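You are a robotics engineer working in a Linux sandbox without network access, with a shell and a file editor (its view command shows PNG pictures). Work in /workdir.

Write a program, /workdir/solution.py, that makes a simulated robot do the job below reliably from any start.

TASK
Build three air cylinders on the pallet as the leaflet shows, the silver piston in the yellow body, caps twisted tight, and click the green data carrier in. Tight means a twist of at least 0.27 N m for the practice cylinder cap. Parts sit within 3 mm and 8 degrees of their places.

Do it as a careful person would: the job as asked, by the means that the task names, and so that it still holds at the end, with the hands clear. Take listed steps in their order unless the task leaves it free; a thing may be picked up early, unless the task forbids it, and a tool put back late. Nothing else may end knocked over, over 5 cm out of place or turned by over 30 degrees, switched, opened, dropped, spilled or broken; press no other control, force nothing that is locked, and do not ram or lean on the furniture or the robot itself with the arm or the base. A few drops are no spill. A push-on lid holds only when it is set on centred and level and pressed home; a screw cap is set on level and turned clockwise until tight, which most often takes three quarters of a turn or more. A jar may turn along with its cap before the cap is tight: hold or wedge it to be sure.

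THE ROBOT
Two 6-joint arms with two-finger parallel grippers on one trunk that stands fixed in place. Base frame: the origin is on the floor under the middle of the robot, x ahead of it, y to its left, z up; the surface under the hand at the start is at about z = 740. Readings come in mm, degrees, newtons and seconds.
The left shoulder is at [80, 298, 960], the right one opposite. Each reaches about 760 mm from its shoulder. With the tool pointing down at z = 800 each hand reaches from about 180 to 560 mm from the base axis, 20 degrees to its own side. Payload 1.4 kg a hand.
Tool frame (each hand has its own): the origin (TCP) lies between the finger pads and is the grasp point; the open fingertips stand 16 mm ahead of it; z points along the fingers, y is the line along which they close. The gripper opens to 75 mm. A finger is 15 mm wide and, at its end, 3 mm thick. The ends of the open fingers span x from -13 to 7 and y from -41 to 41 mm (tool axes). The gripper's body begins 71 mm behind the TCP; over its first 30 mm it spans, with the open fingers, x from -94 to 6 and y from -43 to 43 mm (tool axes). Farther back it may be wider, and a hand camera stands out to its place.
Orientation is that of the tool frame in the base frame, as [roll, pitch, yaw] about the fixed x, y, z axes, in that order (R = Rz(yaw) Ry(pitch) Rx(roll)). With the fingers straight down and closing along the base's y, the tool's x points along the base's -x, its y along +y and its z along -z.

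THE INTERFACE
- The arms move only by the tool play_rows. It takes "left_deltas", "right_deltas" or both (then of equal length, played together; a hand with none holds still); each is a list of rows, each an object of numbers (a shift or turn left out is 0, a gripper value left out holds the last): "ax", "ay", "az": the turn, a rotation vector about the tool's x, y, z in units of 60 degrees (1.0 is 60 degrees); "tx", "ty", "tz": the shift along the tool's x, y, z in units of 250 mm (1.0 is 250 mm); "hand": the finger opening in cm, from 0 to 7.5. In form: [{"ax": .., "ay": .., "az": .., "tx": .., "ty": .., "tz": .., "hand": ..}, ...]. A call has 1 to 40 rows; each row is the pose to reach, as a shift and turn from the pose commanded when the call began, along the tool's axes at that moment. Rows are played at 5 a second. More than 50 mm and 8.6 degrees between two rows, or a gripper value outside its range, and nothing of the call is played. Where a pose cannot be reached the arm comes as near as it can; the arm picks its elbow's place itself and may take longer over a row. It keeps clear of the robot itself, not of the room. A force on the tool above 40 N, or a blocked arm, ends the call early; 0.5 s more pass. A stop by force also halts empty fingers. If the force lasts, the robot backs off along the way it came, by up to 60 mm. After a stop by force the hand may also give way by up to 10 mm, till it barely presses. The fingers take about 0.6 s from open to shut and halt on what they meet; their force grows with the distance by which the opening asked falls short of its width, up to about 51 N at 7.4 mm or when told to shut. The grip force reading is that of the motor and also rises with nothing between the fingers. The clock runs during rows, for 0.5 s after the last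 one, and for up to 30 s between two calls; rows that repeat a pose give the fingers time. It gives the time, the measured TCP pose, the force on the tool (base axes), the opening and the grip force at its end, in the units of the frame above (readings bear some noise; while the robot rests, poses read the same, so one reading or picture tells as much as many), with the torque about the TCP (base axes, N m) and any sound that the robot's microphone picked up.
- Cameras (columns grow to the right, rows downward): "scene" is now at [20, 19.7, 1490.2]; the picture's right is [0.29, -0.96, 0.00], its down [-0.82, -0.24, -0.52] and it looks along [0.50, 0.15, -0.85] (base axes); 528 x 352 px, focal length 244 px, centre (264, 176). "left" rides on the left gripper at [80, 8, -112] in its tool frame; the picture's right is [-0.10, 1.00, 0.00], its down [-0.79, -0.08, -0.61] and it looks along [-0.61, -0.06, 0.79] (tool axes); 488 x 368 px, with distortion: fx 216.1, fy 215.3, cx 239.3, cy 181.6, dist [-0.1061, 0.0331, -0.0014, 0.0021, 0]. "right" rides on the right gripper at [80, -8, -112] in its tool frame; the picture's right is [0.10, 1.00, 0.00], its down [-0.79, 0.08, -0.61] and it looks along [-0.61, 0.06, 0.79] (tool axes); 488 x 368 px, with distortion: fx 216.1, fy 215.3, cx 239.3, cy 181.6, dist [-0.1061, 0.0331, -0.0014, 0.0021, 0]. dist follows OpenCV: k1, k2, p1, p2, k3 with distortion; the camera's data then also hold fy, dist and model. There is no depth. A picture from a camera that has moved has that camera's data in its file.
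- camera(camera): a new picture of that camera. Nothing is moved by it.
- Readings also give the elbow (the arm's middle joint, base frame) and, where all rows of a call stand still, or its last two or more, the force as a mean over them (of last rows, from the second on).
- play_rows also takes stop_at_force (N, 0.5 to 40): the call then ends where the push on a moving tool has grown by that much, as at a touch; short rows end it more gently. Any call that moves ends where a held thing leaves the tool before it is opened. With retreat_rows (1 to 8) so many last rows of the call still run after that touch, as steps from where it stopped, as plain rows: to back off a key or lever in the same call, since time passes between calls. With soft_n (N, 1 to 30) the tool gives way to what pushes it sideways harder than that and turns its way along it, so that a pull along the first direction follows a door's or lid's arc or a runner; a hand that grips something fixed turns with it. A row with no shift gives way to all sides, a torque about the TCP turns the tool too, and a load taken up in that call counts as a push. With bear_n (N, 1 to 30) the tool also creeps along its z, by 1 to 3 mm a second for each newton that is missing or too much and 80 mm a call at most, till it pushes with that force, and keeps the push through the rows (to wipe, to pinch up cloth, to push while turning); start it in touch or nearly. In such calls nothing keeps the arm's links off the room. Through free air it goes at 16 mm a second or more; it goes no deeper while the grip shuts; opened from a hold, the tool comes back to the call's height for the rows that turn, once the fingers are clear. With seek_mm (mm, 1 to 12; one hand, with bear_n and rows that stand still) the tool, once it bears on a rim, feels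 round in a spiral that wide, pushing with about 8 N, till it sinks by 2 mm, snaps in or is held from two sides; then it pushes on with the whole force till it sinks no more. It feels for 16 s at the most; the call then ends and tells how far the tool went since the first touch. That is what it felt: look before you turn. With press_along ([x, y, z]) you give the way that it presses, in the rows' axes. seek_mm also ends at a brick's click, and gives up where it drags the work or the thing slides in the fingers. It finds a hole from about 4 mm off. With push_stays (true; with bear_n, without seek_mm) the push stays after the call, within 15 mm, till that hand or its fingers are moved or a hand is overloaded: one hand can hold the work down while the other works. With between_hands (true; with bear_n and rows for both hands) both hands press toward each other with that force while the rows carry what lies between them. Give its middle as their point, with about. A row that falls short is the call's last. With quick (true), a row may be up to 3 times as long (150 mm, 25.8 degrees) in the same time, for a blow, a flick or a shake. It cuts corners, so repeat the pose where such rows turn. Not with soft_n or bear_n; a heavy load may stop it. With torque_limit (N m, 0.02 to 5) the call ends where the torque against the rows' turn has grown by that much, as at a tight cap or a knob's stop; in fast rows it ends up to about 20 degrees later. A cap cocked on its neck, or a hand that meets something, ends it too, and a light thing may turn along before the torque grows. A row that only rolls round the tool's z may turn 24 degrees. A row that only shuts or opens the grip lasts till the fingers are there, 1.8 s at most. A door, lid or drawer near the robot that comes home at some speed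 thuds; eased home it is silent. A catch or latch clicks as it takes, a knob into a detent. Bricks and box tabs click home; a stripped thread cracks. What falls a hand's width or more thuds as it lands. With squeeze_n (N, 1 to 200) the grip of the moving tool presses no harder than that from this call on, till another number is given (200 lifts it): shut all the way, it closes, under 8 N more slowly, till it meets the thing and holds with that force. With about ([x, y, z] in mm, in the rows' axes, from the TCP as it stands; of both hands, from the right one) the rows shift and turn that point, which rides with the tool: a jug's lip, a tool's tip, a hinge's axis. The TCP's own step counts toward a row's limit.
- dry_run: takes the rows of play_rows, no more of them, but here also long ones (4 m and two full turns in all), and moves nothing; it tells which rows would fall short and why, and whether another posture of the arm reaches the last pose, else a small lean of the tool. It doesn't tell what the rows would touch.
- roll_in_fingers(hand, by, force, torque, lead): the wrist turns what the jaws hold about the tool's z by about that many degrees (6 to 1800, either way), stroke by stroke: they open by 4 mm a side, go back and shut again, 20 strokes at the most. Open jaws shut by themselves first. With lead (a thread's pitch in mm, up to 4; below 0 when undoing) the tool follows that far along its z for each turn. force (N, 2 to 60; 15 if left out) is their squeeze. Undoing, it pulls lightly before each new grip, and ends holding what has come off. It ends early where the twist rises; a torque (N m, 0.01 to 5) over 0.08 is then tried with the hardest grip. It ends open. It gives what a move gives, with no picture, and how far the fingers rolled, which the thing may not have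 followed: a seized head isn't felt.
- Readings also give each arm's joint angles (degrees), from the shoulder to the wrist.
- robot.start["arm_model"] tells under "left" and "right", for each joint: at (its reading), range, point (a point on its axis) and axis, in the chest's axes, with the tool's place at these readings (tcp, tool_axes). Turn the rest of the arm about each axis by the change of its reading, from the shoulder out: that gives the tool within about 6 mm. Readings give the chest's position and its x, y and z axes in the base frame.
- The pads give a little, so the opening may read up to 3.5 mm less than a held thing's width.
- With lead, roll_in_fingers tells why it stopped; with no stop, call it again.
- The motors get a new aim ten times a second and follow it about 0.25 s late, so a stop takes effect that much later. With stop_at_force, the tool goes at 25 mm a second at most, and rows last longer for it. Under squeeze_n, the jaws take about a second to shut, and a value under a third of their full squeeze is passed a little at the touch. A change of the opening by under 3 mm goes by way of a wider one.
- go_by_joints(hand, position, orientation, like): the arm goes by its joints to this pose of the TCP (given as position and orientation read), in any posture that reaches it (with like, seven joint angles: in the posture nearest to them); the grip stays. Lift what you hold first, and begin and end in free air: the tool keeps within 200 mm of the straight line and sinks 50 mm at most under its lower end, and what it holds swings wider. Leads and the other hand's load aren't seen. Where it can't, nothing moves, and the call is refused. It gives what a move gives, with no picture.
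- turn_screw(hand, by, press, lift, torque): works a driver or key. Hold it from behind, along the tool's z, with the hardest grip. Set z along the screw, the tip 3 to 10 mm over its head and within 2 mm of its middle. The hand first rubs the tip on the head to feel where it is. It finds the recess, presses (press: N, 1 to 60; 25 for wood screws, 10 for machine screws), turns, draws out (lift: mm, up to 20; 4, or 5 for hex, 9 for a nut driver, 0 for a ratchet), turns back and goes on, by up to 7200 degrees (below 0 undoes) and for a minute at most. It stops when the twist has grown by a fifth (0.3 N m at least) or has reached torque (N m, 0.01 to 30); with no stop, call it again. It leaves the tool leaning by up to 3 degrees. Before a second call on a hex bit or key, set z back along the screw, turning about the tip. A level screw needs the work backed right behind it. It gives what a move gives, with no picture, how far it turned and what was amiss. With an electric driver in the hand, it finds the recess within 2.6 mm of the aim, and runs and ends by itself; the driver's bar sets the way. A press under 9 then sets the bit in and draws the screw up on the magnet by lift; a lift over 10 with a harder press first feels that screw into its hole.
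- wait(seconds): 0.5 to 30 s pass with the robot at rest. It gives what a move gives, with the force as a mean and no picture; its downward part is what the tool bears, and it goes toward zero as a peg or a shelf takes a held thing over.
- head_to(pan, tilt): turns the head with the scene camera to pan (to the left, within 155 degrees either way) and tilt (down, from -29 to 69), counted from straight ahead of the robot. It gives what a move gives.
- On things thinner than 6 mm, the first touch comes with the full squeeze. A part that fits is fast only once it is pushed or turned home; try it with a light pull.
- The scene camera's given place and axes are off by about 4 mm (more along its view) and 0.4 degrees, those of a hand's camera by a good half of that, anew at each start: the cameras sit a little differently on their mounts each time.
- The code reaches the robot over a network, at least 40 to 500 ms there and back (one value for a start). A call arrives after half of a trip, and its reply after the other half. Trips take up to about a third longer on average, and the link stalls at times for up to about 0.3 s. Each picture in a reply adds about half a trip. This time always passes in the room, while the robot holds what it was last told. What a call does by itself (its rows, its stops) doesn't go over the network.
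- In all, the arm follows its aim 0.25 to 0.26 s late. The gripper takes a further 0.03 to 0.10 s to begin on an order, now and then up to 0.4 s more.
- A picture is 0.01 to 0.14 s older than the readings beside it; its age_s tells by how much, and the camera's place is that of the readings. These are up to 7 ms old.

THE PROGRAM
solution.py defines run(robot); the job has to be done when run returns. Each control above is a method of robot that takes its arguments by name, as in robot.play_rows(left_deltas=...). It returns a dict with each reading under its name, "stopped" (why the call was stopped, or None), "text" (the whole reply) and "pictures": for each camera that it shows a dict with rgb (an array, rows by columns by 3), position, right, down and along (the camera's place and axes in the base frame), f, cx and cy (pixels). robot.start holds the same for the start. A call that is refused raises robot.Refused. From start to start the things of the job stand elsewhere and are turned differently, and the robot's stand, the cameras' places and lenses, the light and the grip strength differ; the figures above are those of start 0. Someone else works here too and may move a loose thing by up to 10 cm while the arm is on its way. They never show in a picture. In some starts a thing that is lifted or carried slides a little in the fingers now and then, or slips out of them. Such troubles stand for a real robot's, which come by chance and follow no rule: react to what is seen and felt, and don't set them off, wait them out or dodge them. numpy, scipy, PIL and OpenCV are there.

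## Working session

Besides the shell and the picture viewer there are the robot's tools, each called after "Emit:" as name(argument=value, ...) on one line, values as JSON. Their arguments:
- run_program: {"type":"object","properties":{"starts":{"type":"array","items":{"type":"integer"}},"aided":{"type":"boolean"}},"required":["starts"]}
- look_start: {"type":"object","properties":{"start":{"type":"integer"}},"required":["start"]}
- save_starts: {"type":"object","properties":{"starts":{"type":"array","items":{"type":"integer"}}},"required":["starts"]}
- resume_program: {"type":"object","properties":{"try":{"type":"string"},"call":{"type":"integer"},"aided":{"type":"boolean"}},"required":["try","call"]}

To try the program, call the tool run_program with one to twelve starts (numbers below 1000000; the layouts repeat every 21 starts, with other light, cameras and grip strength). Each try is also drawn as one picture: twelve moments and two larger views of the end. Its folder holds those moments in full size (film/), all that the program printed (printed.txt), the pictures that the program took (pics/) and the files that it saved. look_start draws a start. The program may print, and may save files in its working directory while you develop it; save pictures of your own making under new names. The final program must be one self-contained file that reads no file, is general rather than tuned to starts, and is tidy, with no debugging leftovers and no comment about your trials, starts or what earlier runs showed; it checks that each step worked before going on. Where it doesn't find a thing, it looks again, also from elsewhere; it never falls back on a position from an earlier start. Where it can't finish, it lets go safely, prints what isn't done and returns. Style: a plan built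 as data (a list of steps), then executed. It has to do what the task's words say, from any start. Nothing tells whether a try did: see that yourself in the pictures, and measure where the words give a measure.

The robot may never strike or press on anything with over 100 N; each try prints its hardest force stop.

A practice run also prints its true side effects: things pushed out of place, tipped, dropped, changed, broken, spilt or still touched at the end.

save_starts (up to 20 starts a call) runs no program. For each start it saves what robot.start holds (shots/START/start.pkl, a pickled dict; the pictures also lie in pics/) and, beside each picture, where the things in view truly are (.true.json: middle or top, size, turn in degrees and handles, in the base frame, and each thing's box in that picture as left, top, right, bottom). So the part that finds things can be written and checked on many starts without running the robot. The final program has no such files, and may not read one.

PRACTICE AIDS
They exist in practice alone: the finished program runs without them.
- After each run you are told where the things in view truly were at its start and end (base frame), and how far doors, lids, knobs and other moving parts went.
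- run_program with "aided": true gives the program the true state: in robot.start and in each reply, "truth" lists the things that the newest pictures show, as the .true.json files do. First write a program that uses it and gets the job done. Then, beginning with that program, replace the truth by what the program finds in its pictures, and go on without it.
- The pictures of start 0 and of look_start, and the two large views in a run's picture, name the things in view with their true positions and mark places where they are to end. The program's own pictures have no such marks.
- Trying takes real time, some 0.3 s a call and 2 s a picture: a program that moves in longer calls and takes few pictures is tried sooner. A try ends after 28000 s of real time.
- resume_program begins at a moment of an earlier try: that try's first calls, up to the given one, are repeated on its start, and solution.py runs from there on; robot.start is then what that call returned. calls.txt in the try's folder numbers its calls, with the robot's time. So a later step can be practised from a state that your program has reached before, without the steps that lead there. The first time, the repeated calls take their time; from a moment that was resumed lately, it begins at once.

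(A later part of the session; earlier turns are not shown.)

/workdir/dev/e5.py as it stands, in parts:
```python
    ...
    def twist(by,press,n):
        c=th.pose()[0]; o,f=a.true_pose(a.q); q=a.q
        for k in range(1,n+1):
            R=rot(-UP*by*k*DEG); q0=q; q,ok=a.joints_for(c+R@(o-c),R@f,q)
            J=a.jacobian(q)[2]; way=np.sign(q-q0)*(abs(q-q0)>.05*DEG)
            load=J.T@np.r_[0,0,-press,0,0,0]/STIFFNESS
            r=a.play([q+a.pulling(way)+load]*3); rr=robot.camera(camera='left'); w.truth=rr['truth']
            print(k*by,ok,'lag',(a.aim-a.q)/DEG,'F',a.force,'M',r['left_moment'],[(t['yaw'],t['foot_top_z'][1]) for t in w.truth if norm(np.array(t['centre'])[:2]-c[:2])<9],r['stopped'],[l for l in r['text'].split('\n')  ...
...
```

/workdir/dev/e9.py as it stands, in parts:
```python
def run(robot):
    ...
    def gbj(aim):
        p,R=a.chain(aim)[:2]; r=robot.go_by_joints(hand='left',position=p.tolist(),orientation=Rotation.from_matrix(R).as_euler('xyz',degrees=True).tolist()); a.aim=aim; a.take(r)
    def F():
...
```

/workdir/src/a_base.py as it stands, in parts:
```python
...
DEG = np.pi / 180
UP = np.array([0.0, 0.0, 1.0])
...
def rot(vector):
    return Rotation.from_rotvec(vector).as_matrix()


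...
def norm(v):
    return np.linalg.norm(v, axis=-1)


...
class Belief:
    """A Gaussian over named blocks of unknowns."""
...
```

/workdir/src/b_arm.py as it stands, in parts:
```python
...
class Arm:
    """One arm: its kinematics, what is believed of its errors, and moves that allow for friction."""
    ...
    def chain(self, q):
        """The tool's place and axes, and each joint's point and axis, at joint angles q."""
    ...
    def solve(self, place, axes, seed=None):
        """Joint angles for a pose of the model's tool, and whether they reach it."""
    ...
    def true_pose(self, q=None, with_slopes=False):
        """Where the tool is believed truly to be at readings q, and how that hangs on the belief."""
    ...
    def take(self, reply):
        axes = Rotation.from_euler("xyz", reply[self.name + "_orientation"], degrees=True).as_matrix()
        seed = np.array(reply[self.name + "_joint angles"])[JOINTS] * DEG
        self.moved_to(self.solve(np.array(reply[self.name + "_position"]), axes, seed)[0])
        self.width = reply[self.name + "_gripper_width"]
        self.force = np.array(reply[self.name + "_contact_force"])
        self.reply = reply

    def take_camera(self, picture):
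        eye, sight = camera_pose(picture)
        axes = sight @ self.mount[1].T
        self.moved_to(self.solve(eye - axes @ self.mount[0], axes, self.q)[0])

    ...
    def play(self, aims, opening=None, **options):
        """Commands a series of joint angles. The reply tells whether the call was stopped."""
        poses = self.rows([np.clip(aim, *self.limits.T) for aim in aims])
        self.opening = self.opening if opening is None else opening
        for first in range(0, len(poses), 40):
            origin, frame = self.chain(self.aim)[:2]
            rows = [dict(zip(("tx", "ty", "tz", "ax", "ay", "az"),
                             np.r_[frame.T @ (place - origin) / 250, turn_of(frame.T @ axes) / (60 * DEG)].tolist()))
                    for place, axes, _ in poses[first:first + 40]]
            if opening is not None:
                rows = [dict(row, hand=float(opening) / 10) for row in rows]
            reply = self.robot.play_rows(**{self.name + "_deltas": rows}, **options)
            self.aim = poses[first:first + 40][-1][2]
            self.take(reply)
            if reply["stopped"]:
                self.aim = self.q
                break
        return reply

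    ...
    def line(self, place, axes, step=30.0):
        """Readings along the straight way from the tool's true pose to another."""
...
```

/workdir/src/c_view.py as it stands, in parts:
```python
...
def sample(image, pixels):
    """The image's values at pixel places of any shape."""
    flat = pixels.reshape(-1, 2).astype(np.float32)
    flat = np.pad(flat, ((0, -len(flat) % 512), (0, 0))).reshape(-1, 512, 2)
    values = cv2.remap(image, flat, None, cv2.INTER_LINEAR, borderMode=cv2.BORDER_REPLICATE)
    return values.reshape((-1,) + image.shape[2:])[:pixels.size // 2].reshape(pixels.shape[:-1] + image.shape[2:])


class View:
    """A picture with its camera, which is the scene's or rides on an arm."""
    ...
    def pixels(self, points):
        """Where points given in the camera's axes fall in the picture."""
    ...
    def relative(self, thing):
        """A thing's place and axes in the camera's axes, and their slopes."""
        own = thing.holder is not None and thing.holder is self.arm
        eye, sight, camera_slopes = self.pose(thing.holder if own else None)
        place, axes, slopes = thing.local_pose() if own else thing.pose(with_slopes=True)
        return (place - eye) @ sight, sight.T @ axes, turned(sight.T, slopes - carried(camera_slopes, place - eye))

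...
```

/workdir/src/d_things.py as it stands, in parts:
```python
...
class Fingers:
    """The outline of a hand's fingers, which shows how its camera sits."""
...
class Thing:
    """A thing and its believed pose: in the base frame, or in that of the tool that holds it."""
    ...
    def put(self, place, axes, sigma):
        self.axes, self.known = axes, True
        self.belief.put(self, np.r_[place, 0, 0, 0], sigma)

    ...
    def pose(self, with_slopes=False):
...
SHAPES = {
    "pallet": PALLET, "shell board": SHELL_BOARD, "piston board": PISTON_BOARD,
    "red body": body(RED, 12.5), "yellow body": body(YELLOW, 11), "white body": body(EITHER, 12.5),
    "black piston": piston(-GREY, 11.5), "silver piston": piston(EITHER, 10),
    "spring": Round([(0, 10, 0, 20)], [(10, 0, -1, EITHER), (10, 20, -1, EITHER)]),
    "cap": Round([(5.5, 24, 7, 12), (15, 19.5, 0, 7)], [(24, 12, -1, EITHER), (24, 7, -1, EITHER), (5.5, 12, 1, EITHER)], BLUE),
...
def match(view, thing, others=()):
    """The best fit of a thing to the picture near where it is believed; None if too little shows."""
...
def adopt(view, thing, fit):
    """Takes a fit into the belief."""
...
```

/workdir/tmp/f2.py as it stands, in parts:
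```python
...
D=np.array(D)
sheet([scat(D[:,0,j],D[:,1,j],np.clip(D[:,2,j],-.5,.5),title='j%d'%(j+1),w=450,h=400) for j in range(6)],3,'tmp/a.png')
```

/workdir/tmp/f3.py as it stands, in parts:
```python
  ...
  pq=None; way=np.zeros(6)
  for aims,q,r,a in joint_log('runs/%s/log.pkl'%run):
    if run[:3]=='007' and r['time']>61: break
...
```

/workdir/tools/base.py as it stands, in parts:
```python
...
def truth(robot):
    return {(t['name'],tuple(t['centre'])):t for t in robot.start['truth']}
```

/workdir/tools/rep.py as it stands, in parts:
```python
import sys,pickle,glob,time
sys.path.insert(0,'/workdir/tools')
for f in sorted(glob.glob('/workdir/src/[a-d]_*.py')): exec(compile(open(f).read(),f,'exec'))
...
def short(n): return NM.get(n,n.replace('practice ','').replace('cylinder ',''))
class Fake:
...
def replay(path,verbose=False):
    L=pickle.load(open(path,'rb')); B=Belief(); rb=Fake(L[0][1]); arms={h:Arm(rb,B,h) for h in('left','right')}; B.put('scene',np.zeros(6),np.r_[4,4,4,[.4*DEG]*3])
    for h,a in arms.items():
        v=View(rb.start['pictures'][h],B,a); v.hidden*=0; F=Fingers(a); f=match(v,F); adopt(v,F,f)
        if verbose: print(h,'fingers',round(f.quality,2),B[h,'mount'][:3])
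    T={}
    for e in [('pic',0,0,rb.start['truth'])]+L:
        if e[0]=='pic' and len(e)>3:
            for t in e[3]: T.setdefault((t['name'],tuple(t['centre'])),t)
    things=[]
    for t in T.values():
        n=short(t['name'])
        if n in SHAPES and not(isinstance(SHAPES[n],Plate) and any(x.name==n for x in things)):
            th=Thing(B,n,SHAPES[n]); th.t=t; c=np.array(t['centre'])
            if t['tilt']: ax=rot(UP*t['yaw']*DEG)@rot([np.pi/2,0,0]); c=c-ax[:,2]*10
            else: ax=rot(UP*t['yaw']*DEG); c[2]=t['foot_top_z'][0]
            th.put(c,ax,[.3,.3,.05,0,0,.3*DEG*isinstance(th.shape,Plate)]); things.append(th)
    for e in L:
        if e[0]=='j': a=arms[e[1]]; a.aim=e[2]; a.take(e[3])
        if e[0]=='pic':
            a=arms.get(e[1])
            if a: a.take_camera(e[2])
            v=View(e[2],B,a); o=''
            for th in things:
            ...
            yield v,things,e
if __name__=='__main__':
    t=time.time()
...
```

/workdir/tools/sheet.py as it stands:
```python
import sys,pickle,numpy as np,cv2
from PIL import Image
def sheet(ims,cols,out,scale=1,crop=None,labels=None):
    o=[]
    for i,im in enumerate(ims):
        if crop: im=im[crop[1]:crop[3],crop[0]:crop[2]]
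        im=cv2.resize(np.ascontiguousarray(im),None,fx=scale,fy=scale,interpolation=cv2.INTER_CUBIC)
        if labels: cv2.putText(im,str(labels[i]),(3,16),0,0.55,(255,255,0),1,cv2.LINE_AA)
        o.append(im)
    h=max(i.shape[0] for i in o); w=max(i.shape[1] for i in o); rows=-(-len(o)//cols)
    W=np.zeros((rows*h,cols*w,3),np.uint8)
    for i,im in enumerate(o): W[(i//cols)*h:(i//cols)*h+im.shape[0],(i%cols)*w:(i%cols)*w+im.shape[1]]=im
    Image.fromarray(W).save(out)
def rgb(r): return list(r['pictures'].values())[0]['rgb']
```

Emit:
run_program(starts=[0], aided=true)

```text
start 0: the program ran to its end; ended at 206 s after 113 calls; force stops 0; side effects: none; picture: runs/016_start0/film.png
truly, at the start (base frame, mm): practice pallet middle [490.0, 135.0, 754.0], turned -90.0 degrees; red practice cylinder body middle [558.0, 531.0, 755.0], turned -24.0 degrees; black practice piston middle [477.0, -264.0, 754.0], turned -2.0 degrees; practice spring middle [374.0, 209.0, 750.0], turned -38.0 degrees; yellow practice cylinder body middle [393.0, 520.0, 755.0], turned -164.0 degrees; silver practice piston middle [608.0, 6.0, 754.0], turned -43.0 degrees; practice spring middle [584.0, 194.0, 750.0], turned 44.0 degrees; white practice cylinder body middle [389.0, 378.0, 755.0], turned 120.0 degrees; black practice piston middle [402.0, -17.0, 754.0], turned 133.0 degrees; practice spring middle [361.0, -37.0, 750.0], turned 171.0 degrees; practice cylinder cap middle [552.0, 461.0, 768.0], turned -90.0 degrees; practice cylinder cap middle [552.0, 385.0, 768.0], turned -90.0 degrees; practice cylinder cap middle [552.0, 309.0, 768.0], turned -90.0 degrees; data carrier middle [361.0, 157.0, 750.0], turned 161.0 degrees; cylinder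 shell board middle [510.0, 385.0, 753.0], turned -90.0 degrees; piston and spring board middle [519.0, -116.0, 747.0], turned -88.0 degrees
truly, at the end (base frame, mm): practice pallet middle [490.0, 135.0, 754.0], turned -90.0 degrees; red practice cylinder body middle [558.0, 531.0, 755.0], turned -24.0 degrees; black practice piston middle [477.0, -264.0, 754.0], turned -2.0 degrees; practice spring middle [374.0, 209.0, 750.0], turned -38.0 degrees; yellow practice cylinder body middle [393.0, 520.0, 755.0], turned -164.0 degrees; silver practice piston middle [608.0, 6.0, 754.0], turned -43.0 degrees; practice spring middle [584.0, 194.0, 750.0], turned 44.0 degrees; white practice cylinder body middle [389.0, 378.0, 755.0], turned 120.0 degrees; black practice piston middle [402.0, -17.0, 754.0], turned 133.0 degrees; practice spring middle [361.0, -37.0, 750.0], turned 171.0 degrees; practice cylinder cap middle [552.0, 461.0, 768.0], turned -90.0 degrees; practice cylinder cap middle [552.0, 385.0, 768.0], turned -90.0 degrees; practice cylinder cap middle [552.0, 309.0, 768.0], turned -90.0 degrees; data carrier middle [361.0, 157.0, 750.0], turned 161.0 degrees; cylinder shell board middle [510.0, 385.0, 753.0], turned -90.0 degrees; air cylinder leaflet middle [760.0, 204.0, 873.0], turned -86.0 degrees
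[ 0.   46.04 62.05 61.92 90.    0.  ]
before sync [-1.9 -0.2 46.8 61.8 61.5]
synced [ 0.4  1.  46.8 61.7 61.5]
zero
[[ 1.6  0.2  0.6  0.1  1.2 -0.4]
 [ 0.5  0.1  0.   0.2  0.7  0.1]
 [46.8 46.8 46.8 46.8 46.8 46.8]
 [61.7 61.7 61.8 61.8 61.8 61.8]
 [61.5 61.5 61.5 61.5 61.5 61.5]]
stair
[[ 1.2  0.4  0.7  0.2 -3.2  1.   1.  -1.9 -0.3  0.3  4.7  4.7  4.6  2.5  1.5  2.1]
 [-0.2  0.3 -0.3  0.6 -0.9  1.1  0.4 -0.3  0.9  0.2  1.3  0.6  0.4  1.   0.8 -0.6]
 [46.8 46.8 46.8 46.8 46.8 46.9 46.9 46.8 46.9 46.9 46.9 46.9 46.8 46.8 46.8 46.8]
 [61.8 61.8 61.8 61.8 61.8 61.7 61.8 61.8 61.7 61.7 61.7 61.8 61.8 61.9 61.9 61.9]
 [61.5 61.5 61.5 61.5 61.5 61.5 61.5 61.5 61.5 61.5 61.5 61.5 61.5 61.5 61.5 61.5]]
j2 pulse
[[-0.6 -3.2 -0.3 -0.8  6.9  6.2  1.1  2.2]
 [-0.4 -0.2  0.2 -0.1  0.1  0.5  0.8  0.7]
 [46.8 46.8 46.8 46.8 46.8 46.8 46.8 46.8]
 [62.  62.  61.9 62.1 62.  62.2 62.4 62.3]
 [61.5 61.5 61.5 61.5 61.5 61.5 61.5 61.5]]
j5 pulse
[[-4.2 -2.3 -1.8  0.6  2.3  0.6]
 [-1.2 -0.6  0.2 -0.4  0.9  0.1]
 [46.8 46.8 46.8 46.8 46.8 46.8]
 [62.4 62.3 62.3 62.3 62.2 62.3]
 [61.4 61.5 61.5 61.5 61.5 61.4]]
j4 pulse
[[ 0.1 -0.8 -2.  -1.4  2.   1.4]
 [ 0.3 -0.1 -0.6 -0.8 -1.1  0. ]
 [46.8 46.8 46.8 46.8 46.8 46.8]
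 [62.3 62.3 62.2 62.2 62.2 62.2]
 [61.4 61.4 61.4 61.4 61.4 61.4]]
j2 stair
[[ -5.2  -5.3  -3.4 -10.2  -2.1  -5.8   1.9   0.1   5.9  -4.7   2.9   0.4]
 [ -0.9  -1.2   0.4  -2.3  -0.7  -0.9  -0.5  -1.3   0.4  -2.6   0.6   0.4]
 [ 46.8  46.8  46.8  46.8  46.8  46.8  46.8  46.8  46.8  46.8  46.8  46.8]
 [ 62.2  62.2  62.2  62.1  62.   62.   61.9  61.9  61.8  61.9  61.8  61.9]
 [ 61.4  61.4  61.4  61.4  61.4  61.4  61.5  61.5  61.5  61.4  61.5  61.4]]
calls 114 cpu 0
```

```bash
cd /workdir; cat > tools/gather.py <<'E'
"""Collects (picture, camera pose, per-thing alignment) from logs with truth."""
import sys; sys.path.insert(0,'/workdir/tools')
from rep import *
def truth_pose(t):
    c=np.array(t['centre'],float); n=short(t['name'])
    if t['tilt']>3: return None
    c[2]=t['foot_top_z'][0]; return c,rot(UP*t['yaw']*DEG)
def entries(path):
    L=pickle.load(open(path,'rb'))
    if isinstance(L[0][1],dict) and 'time' in L[0][1]:
        yield 'start',L[0][1]
        for e in L[1:]:
            if e[0]=='j': yield 'j',e[1],e[2],e[3]
            if e[0]=='pic': yield 'pic',e[1],e[2],(e[3] if len(e)>3 else None)
    else:
        yield 'start',L[0][2]; A={h:Arm(Fake(L[0][2]),Belief(),h) for h in('left','right')}
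        for n,kw,r in L[1:]:
            if n=='camera': yield 'pic',kw['camera'],r['pictures'][kw['camera']],r.get('truth')
            for h,a in A.items():
                if n=='play_rows' and h+'_deltas' in kw:
                    o,F=a.chain(a.aim)[:2]; row=kw[h+'_deltas'][-1]; g=lambda ks:np.array([row.get(k,0) for k in ks]); a.take(r)
                    a.aim=a.solve(o+F@g(('tx','ty','tz'))*250,F@rot(g(('ax','ay','az'))*60*DEG),a.q)[0] if not r['stopped'] else a.q
                    yield 'j',h,a.aim,r
                if n=='go_by_joints' and kw['hand']==h:
                    a.take(r); a.aim=a.solve(np.array(kw['position']),Rotation.from_euler('xyz',kw['orientation'],degrees=True).as_matrix(),a.q)[0]; yield 'j',h,a.aim,r
def gather(path):
    out=[]; E=entries(path); st=next(E)[1]; B=Belief(); rb=Fake(st); arms={h:Arm(rb,B,h) for h in('left','right')}
    for h,a in arms.items():
        v=View(st['pictures'][h],B,a); v.hidden*=0; F=Fingers(a); adopt(v,F,match(v,F))
    pool={}; last=st['truth']
    for e in E:
        if e[0]=='j': a=arms[e[1]]; a.aim=e[2]; a.take(e[3]); continue
        if e[1]=='scene': continue
        a=arms[e[1]]; a.take_camera(e[2]); v=View(e[2],B,a); T=e[3] or last; things=[]; cnt={}
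        for t in T:
            n=short(t['name'])
            if n in SHAPES and truth_pose(t):
                cnt[n]=cnt.get(n,0)+1; th=pool.setdefault((n,cnt[n]),None) or Thing(B,n,SHAPES[n]); pool[n,cnt[n]]=th
                th.put(*truth_pose(t),[.5,.5,.3,0,0,.4*DEG*isinstance(th.shape,Plate)]); th.t=t; things.append(th)
        things.sort(key=lambda t:not isinstance(t.shape,Plate)); got=[]
        for th in things:
            p,A,sl=v.relative(th); plate=isinstance(th.shape,Plate)
            if norm(p)>(330 if plate else 230) or p[2]<30: continue
            f=match(v,th,things)
            if f and f.count>(50 if plate else 15) and f.quality>(.55 if plate else .3):
                got.append(dict(name=th.name,t=th.t,rel=(p+f.twist[:3],rot(f.twist[3:])@A),q=f.quality))
                if plate and f.surprise<50: adopt(v,th,f)
        out.append(dict(run=path,hand=e[1],pic=e[2],hidden=v.hidden>0,cam=v.pose()[:2],got=got,truth=T,width=a.width,tool=a.true_pose()))
    return out
if __name__=='__main__':
    for p in sys.argv[1:]:
        o=gather(p+'/log.pkl'); pickle.dump(o,open('/workdir/tmp/g_%s.pkl'%p.rstrip('/').split('/')[-1],'wb')); print(p,len(o),sum(len(x['got']) for x in o))
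E
export OMP_NUM_THREADS=1 OPENBLAS_NUM_THREADS=1; time (python tools/gather.py runs/005_start3 runs/006_start{2,4,6,7} runs/010_start0 & python tools/gather.py runs/005_start9 runs/005_start17 runs/006_start{13,15} runs/011_start0 runs/012_start0; wait)
cat > tmp/vote.py <<'E'
import sys; sys.path.insert(0,'tools')
from rep import *
class V(View):
    def __init__(s,d):
        s.hid=d['hidden']; View.__init__(s,d['pic'],None,None); s.hidden=np.float32(s.hid)
acc={}; R=np.arange(1,28,.2); Z=np.arange(-2,34,.2); an=np.arange(48)*np.pi/24; out=np.c_[np.cos(an),np.sin(an),0*an]
for f in glob.glob('tmp/g_*.pkl'):
    for d in pickle.load(open(f,'rb')):
        G=[g for g in d['got'] if not isinstance(SHAPES[g['name']],Plate) and norm(g['rel'][0])<190]
        if not G: continue
        v=V(d)
        for g in G:
            if 'body' in g['name'] and sum(norm(np.array(t['centre'][:2])-g['t']['centre'][:2])<10 for t in d['truth'])>1: continue
            p,A=g['rel']; P=R[None,:,None,None]*out+Z[:,None,None,None]*UP
            a,b=(sample(v.image,v.pixels((P+s*out)@A.T+p)) for s in(-.3,.3)); w=sample(v.hidden,v.pixels(P@A.T+p))<.1
            dd=norm(b-a)/(norm(a+b)/2+.1); dd=dd/(dd+.08)
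            X=acc.setdefault(g['name'],[0,0,0]); X[0]=X[0]+(dd*w).sum(-1); X[1]=X[1]+w.sum(-1); X[2]+=1
ims=[];lab=[]
for n,X in sorted(acc.items()):
    m=X[0]/X[1]; m=(m-m.min())/np.ptp(m); im=cv2.applyColorMap(np.uint8(m[::-1]*255),cv2.COLORMAP_TURBO)[...,::-1].copy(); im=cv2.resize(im,None,fx=3,fy=3)
    for r in range(5,28,5): x=int((r-1)*15+1); cv2.line(im,(x,0),(x,999),(255,255,255)); cv2.putText(im,str(r),(x+2,535),0,.4,(255,255,255))
    for z in range(0,34,5): y=int((33.8-z)*15+1); cv2.line(im,(0,y),(999,y),(255,255,255)); cv2.putText(im,str(z),(0,y-2),0,.4,(255,255,255))
    ims.append(im); lab.append('%s %d'%(n,X[2]))
sheet(ims,4,'tmp/a.png',labels=lab)
E
time python tmp/vote.py
```

```text
runs/005_start3 60 93
runs/006_start2 23 48
runs/006_start4 23 42
runs/006_start6 23 57
runs/006_start7 23 55
runs/010_start0 36 123
runs/005_start9 60 69
runs/005_start17 60 75
runs/006_start13 23 45
runs/006_start15 25 57
runs/011_start0 25 84
runs/012_start0 54 220
real	1m16.832s
user	2m10.100s
sys	0m9.956s

real	1m0.516s
user	0m57.993s
sys	0m5.025s
```

View /workdir/tmp/a.png

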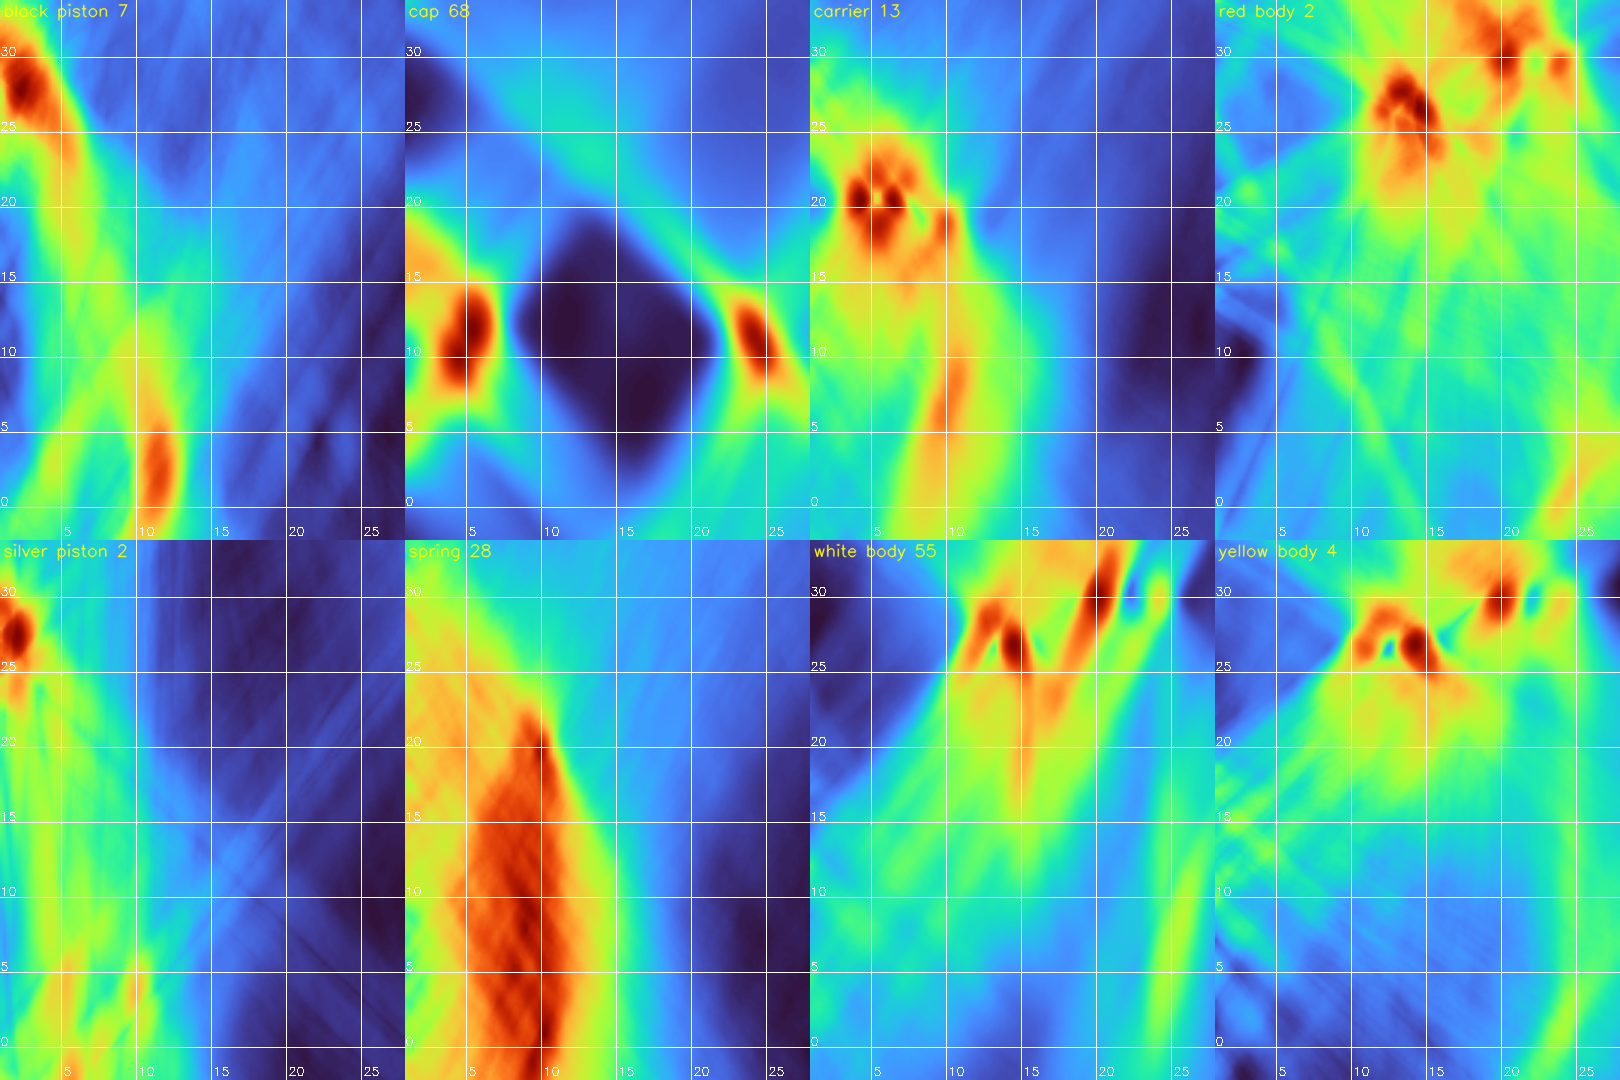

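```bash
cd /workdir && wc -l src/*.py dev/*.py tools/*.py && cat src/a_base.py src/b_arm.py
```

```text
  124 src/a_base.py
  229 src/b_arm.py
  214 src/c_view.py
  205 src/d_things.py
   57 dev/aid.py
   36 dev/e1.py
   16 dev/e2.py
   25 dev/e3.py
   35 dev/e4.py
   42 dev/e5.py
   21 dev/e6.py
   11 dev/e7.py
   14 dev/e8.py
   19 dev/e9.py
   19 dev/log.py
   30 tools/base.py
    6 tools/build.py
   20 tools/cam.py
   37 tools/edge.py
   52 tools/gather.py
   20 tools/jl.py
   38 tools/kin.py
   11 tools/lay.py
   14 tools/plot.py
    7 tools/ps.py
   56 tools/rep.py
   14 tools/sheet.py
 1372 total
"""Builds three air cylinders on the pallet and clicks the data carrier in.

Lengths are in mm and angles in radians unless a name says otherwise. One Gaussian belief holds
the errors of both arms and of the cameras together with the pose of every thing; each picture
sharpens it by fitting the things' edges. The job itself is the list PLAN at the end of the file.
"""
from dataclasses import dataclass, field

import cv2
import numpy as np
from scipy.spatial.transform import Rotation

DEG = np.pi / 180
UP = np.array([0.0, 0.0, 1.0])
TABLE = 740.0


class Trouble(Exception):
    """A step did not work out."""


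# ---------------------------------------------------------------- geometry

def rot(vector):
    return Rotation.from_rotvec(vector).as_matrix()


def turn_of(matrix):
    return Rotation.from_matrix(matrix).as_rotvec()


def norm(v):
    return np.linalg.norm(v, axis=-1)


def unit(v):
    v = np.asarray(v, float)
    return v / (norm(v)[..., None] + 1e-12)


def wrap(angle):
    return (angle + np.pi) % (2 * np.pi) - np.pi


def lean_of(axis):
    """The angle between an axis and the vertical."""
    return np.arccos(np.clip(axis[2], -1, 1))


def turn_between(a, b):
    """The shortest rotation that takes direction a to direction b."""
    cross = np.cross(a, b)
    return rot(unit(cross) * np.arctan2(norm(cross), a @ b))


def tool_axes(yaw, tilt):
    """Fingers down and closing across the heading yaw; tilt swings their tips along it."""
    return rot(UP * yaw) @ rot([0, -tilt, 0]) @ np.diag([-1.0, 1.0, -1.0])


def carried(twists, arm):
    """Twists (6 x n: shift, turn) taken about a point that lies arm away."""
    return np.vstack([twists[:3] + np.cross(twists[3:].T, arm).T, twists[3:]])


def turned(axes, twists):
    return np.vstack([axes @ twists[:3], axes @ twists[3:]])


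class Belief:
    """A Gaussian over named blocks of unknowns."""

    def __init__(self):
        self.mean, self.cov, self.place = np.zeros(0), np.zeros((0, 0)), {}

    def __getitem__(self, key):
        return self.mean[self.place[key]]

    def put(self, key, mean, sigma):
        """Starts a block afresh; sigma is a list of deviations or a covariance."""
        if key not in self.place:
            self.place[key] = slice(len(self.mean), len(self.mean) + len(mean))
            self.mean, self.cov = np.pad(self.mean, (0, len(mean))), np.pad(self.cov, (0, len(mean)))
        self.fade(key, 0.0, sigma)
        self.mean[self.place[key]] = mean

    def fade(self, key, keep, sigma):
        """Lets a block forget: keep is the share of it that stays."""
        at = self.place[key]
        self.mean[at] *= keep
        self.cov[at] *= keep
        self.cov[:, at] *= keep
        self.loosen(key, sigma, 1 - keep ** 2)

    def loosen(self, key, sigma, share=1.0):
        at, sigma = self.place[key], np.asarray(sigma, float)
        self.cov[at, at] += share * (sigma if sigma.ndim == 2 else np.diag(sigma ** 2))

    def derive(self, key, mean, slopes):
        """Makes a block a linear function of what is believed now."""
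        at, cross = self.place[key], slopes @ self.cov
        own = cross @ slopes.T
        self.cov[at], self.cov[:, at] = cross, cross.T
        self.cov[at, at] = own
        self.mean[at] = mean

    def slopes(self, parts):
        """One matrix over all unknowns from the matrices of single blocks."""
        matrix = np.zeros((len(next(iter(parts.values()))), len(self.mean)))
        for key, part in parts.items():
            matrix[:, self.place[key]] += part
        return matrix

    def spread(self, slopes):
        return slopes @ self.cov @ slopes.T

    def learn(self, slopes, miss, noise):
        """Takes in that slopes @ (truth - mean) was measured as miss, with covariance noise."""
        gain = self.cov @ slopes.T @ np.linalg.inv(self.spread(slopes) + noise)
        self.mean += gain @ miss
        self.cov -= gain @ slopes @ self.cov
        self.cov = (self.cov + self.cov.T) / 2


# ---------------------------------------------------------------- the arms

JOINTS = [0, 1, 3, 4, 5, 6]
MIDDLE = np.array([0, 40, 80, 60, 90, 0]) * DEG
FRICTION = np.array([[0.40, 1.55, 0.60, 1.15, 1.0, 0.85], [0.40, 1.85, 1.20, 1.15, 1.0, 0.85]]) * DEG
STIFFNESS = np.array([80, 80, 80, 10, 10, 10]) * 1000.0
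PLAY = 0.12 * DEG
# How the true joint angles differ from their readings: offset, scale, sag and wind-up.
JOINT_ERROR = np.array([[0, 0, 0, 0, 0, 0], [0, 0, 0, 0, 0, 0], [0, 0, 0, 0.4, 0.2, 0],
                        [-0.14, -0.04, -0.02, -0.03, -0.11, -0.06]])
JOINT_DOUBT = np.array([[1.5, 1.2, 1.5, 1.8, 1.8, 2.0], [1.4, 1.2, 0.8, 0.7, 0.6, 0.3], [0, 0.1, 0.1, 0.4, 0.3, 0],
                        [0.03] * 6])
# Errors of the build: the mounting's shift and lean, link lengths, skew of the axes.
BUILD_DOUBT = np.r_[6, 6, 3, 0.9 * DEG, 0.9 * DEG, [2.5] * 3, [1.5] * 3, [0.2 * DEG] * 10]
WOBBLE = np.r_[np.array([0.05, 0.06, 0.08, 0.08, 0.08, 0.08]) * DEG, 0.6, 0.6, 0.6]
MOUNT_DOUBT = np.r_[2.3, 2.0, 2.3, [0.25 * DEG] * 3]


class Arm:
    """One arm: its kinematics, what is believed of its errors, and moves that allow for friction."""

    def __init__(self, robot, belief, name):
        self.robot, self.belief, self.name = robot, belief, name
        self.side = 1 if name == "left" else -1
        model, chest = robot.start["arm_model"][name], np.array(robot.start["chest position"])
        self.zero = np.array(model["at"])[JOINTS] * DEG
        self.limits = np.array(model["range"])[JOINTS] * DEG
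        self.points, self.axes = np.array(model["point"])[JOINTS] + chest, unit(np.array(model["axis"])[JOINTS])
        self.tool = np.array(model["tcp"]) + chest, rot(turn_of(np.array(model["tool_axes"]).T))
        belief.put((name, "joints"), JOINT_ERROR.ravel(), JOINT_DOUBT.ravel())
        for key, doubt in (("build", BUILD_DOUBT), ("wobble", WOBBLE), ("mount", MOUNT_DOUBT)):
            belief.put((name, key), 0 * doubt, doubt)
        self.q, self.slack, self.lag = self.zero, np.zeros(6), FRICTION.copy()
        self.take(robot.start)
        self.aim, self.opening, self.held = self.q, self.width, None
        place, axes = self.chain(self.q)[:2]
        eye, sight = camera_pose(robot.start["pictures"][name])
        self.mount = axes.T @ (eye - place), axes.T @ sight

    # -- kinematics

    def chain(self, q):
        """The tool's place and axes, and each joint's point and axis, at joint angles q."""
        turns = rot(self.axes * (q - self.zero)[:, None])
        axes, shift, points, directions = np.eye(3), np.zeros(3), [], []
        for point, axis, turn in zip(self.points, self.axes, turns):
            points.append(axes @ point + shift)
            directions.append(axes @ axis)
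            axes, shift = axes @ turn, shift + axes @ (point - turn @ point)
        return axes @ self.tool[0] + shift, axes @ self.tool[1], np.array(points), np.array(directions)

    def jacobian(self, q):
        place, axes, points, directions = self.chain(q)
        return place, axes, np.vstack([np.cross(directions, place - points).T, directions.T])

    def solve(self, place, axes, seed=None):
        """Joint angles for a pose of the model's tool, and whether they reach it."""
        q = self.facing(place) if seed is None else seed
        weight = np.r_[1, 1, 1, 200, 200, 200]
        for _ in range(30):
            at, now, slopes = self.jacobian(q)
            miss, slopes = np.r_[place - at, turn_of(axes @ now.T)] * weight, slopes * weight[:, None]
            if norm(miss) < 0.02:
                break
            step = np.linalg.solve(slopes.T @ slopes + 9 * np.eye(6), slopes.T @ miss)
            q = np.clip(q + step * min(1, 0.4 / abs(step).max()), *self.limits.T)
        return q, norm(miss) < 0.5

    def heading(self, place):
        """The direction from the shoulder to a place."""
        return np.arctan2(*(place[:2] - self.points[0, :2])[::-1])

    def facing(self, place):
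        return MIDDLE + np.r_[self.heading(place) * self.axes[0, 2], np.zeros(5)]

    def true_pose(self, q=None, with_slopes=False):
        """Where the tool is believed truly to be at readings q, and how that hangs on the belief."""
        here = q is None
        q = self.q if here else q
        place, _, points, directions = self.chain(q)
        masses = [1.2, 0.9, 0.4, 0.4, 0.8]
        centres = [points[1:3].mean(0), points[2:4].mean(0), points[3], points[4], 0.6 * points[5] + 0.4 * place]
        borne = np.array([[1, 1, 1, 1, 1]] * 2 + [[0, 1, 1, 1, 1], [0, 0, 0, 1, 1]] + [[0, 0, 0, 0, 1]] * 2) * masses
        weight = (np.cross(borne @ centres - borne.sum(1)[:, None] * points, -9.81e-3 * UP) * directions).sum(1)
        causes = np.array([np.ones(6), q - MIDDLE, weight, here * (self.aim - q) / DEG]) * DEG
        wobble, joints = self.belief[self.name, "wobble"], self.belief[self.name, "joints"].reshape(4, 6)
        error = (causes * joints).sum(0) + wobble[:6]
        error[0] -= here * PLAY * self.slack[0]
        place, axes, points, directions = self.chain(q + error)
        shifts = np.vstack([np.eye(3), unit(np.diff(points, axis=0)[1:4]), directions[4],
                            np.cross(directions[4], directions[3]), np.cross(directions[4], directions[5])])
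        across = unit(np.cross(directions[1:], np.diff(points, axis=0)))
        skews = np.vstack([np.eye(3)[:2], across, np.cross(across, directions[1:])])
        pivots = np.vstack([points[[0, 0]], points[1:], points[1:]])
        shifts, skews = np.hstack([shifts, 0 * shifts]), np.hstack([np.cross(skews, place - pivots), skews])
        build = np.vstack([shifts[:3], skews[:2], shifts[3:], skews[2:]]).T
        twist = build @ self.belief[self.name, "build"]
        pose = place + twist[:3] + wobble[6:], rot(twist[3:]) @ axes
        if not with_slopes:
            return pose
        moves = np.vstack([np.cross(directions, place - points).T, directions.T])
        return pose + (self.belief.slopes({(self.name, "joints"): np.hstack([moves * cause for cause in causes]),
                                           (self.name, "build"): build,
                                           (self.name, "wobble"): np.hstack([moves, np.eye(6, 3)])}),)

    def joints_for(self, place, axes, seed=None):
        """The readings at which the tool truly has this pose, and whether the arm reaches it."""
        q = self.solve(place, axes, seed)[0] if seed is None else seed
        for _ in range(3):
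            (true_place, true_axes), (model_place, model_axes) = self.true_pose(q), self.chain(q)[:2]
            q, reached = self.solve(place - true_place + model_place, axes @ true_axes.T @ model_axes, q)
        return q, reached

    # -- readings

    def moved_to(self, q):
        step = q - self.q
        self.slack = np.clip(self.slack + step / PLAY, -1, 1)
        self.belief.fade((self.name, "wobble"), np.exp(-np.sqrt(norm(step) / 2)), WOBBLE)
        self.q = q

    def take(self, reply):
        axes = Rotation.from_euler("xyz", reply[self.name + "_orientation"], degrees=True).as_matrix()
        seed = np.array(reply[self.name + "_joint angles"])[JOINTS] * DEG
        self.moved_to(self.solve(np.array(reply[self.name + "_position"]), axes, seed)[0])
        self.width = reply[self.name + "_gripper_width"]
        self.force = np.array(reply[self.name + "_contact_force"])
        self.reply = reply

    def take_camera(self, picture):
        eye, sight = camera_pose(picture)
        axes = sight @ self.mount[1].T
        self.moved_to(self.solve(eye - axes @ self.mount[0], axes, self.q)[0])

    # -- moving

    def rows(self, aims):
        """The commanded joint angles aims with their poses, filled in so that no step is too long."""
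        poses = [self.chain(self.aim)[:2] + (self.aim,)]
        for aim in aims:
            count, longest = 0, 1.0
            while longest >= 1:
                count = int(count * longest) + 1
                steps = [self.chain(q)[:2] + (q,) for q in np.linspace(poses[-1][2], aim, count + 1)]
                longest = max(max(norm(b[0] - a[0]) / 48, norm(turn_of(b[1] @ a[1].T)) / (8.3 * DEG))
                              for a, b in zip(steps, steps[1:]))
            poses += steps[1:]
        return poses[1:]

    def play(self, aims, opening=None, **options):
        """Commands a series of joint angles. The reply tells whether the call was stopped."""
        poses = self.rows([np.clip(aim, *self.limits.T) for aim in aims])
        self.opening = self.opening if opening is None else opening
        for first in range(0, len(poses), 40):
            origin, frame = self.chain(self.aim)[:2]
            rows = [dict(zip(("tx", "ty", "tz", "ax", "ay", "az"),
                             np.r_[frame.T @ (place - origin) / 250, turn_of(frame.T @ axes) / (60 * DEG)].tolist()))
                    for place, axes, _ in poses[first:first + 40]]
            if opening is not None:
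                rows = [dict(row, hand=float(opening) / 10) for row in rows]
            reply = self.robot.play_rows(**{self.name + "_deltas": rows}, **options)
            self.aim = poses[first:first + 40][-1][2]
            self.take(reply)
            if reply["stopped"]:
                self.aim = self.q
                break
        return reply

    def pulling(self, direction):
        """How far the command must lead each joint to move it in the given direction, or to rest it."""
        return (self.lag[0] - self.lag[1]) / 2 + direction * self.lag.mean(0)

    def follow(self, path, opening=None, load=None, **options):
        """Moves through a series of readings, leading each joint by its friction and pressing with load
        (a force and a torque). Moves through free air teach the friction."""
        start, way, aims = self.q, np.zeros(6), []
        for last, q in zip([start] + path, path):
            way = np.where(abs(q - last) > 1e-5, np.sign(q - last), way)
            aims.append(q + self.pulling(way) + (0 if load is None else load @ self.jacobian(q)[2] / STIFFNESS))
        reply = self.play(aims + aims[-1:], opening, **options)
        if load is None and not reply["stopped"]:
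            for row, sign in enumerate((1, -1)):
                seen = np.clip(sign * (self.aim - self.q), FRICTION[row] * 0.2, FRICTION[row] * 1.8 + 0.3 * DEG)
                self.lag[row] += 0.45 * (way == sign) * (seen - self.lag[row])
        return reply

    def line(self, place, axes, step=30.0):
        """Readings along the straight way from the tool's true pose to another."""
        origin, frame = self.true_pose(self.q)
        turn = turn_of(axes @ frame.T)
        count = int(max(norm(place - origin) / step, norm(turn) / (6 * DEG))) + 1
        path = [self.q]
        for share in np.arange(1, count + 1) / count:
            path.append(self.joints_for(origin + (place - origin) * share, rot(turn * share) @ frame, path[-1])[0])
        return path[1:]

    def go(self, place, axes, opening=None, step=30.0):
        return self.follow(self.line(place, axes, step), opening)

    def fine_step(self, point, by, joints=(1, 3, 4)):
        """The joint step that shifts a point of the tool. The elbow sticks and slips most, so it rests."""
        slopes = carried(self.jacobian(self.q)[2], self.chain(self.q)[1] @ point)
        step, count = np.zeros(6), len(joints)
        step[list(joints)] = np.linalg.solve(slopes[:count, joints], by[:count])
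        return step * (abs(step) > 0.06 * DEG)

    def sink(self, point, depth, load=None):
        """Lowers a point of the tool by a short way, slowly."""
        step, count = self.fine_step(point, -depth * UP), int(abs(depth) / 3) + 1
        return self.follow([self.q + step * share for share in np.arange(1, count + 1) / count], load=load)

    def trim(self, point, target, across=0.5, height=1.5):
        """Brings a point of the tool to a target close by. Returns what is left."""
        for attempt in range(13):
            place, axes = self.true_pose()
            miss, ease = target - place - axes @ point, 1 + attempt / 12
            if attempt < 8 and abs(miss[2]) > height * ease:
                step = self.fine_step(point, miss)
                run_up = [self.q + step - self.fine_step(point, -5 * UP)] if miss[2] > -4 else []
                self.follow(run_up + [self.q + step])
            elif attempt < 12 and norm(miss[:2]) > across * ease:
                self.follow([self.q + self.fine_step(point, miss, (3, 4))])
            else:
                self.tries = attempt
                return miss

    def grip(self, opening, squeeze=200):
        """Sets the fingers and gives them time."""
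        return self.play([self.aim] * 2, opening, squeeze_n=squeeze)
```

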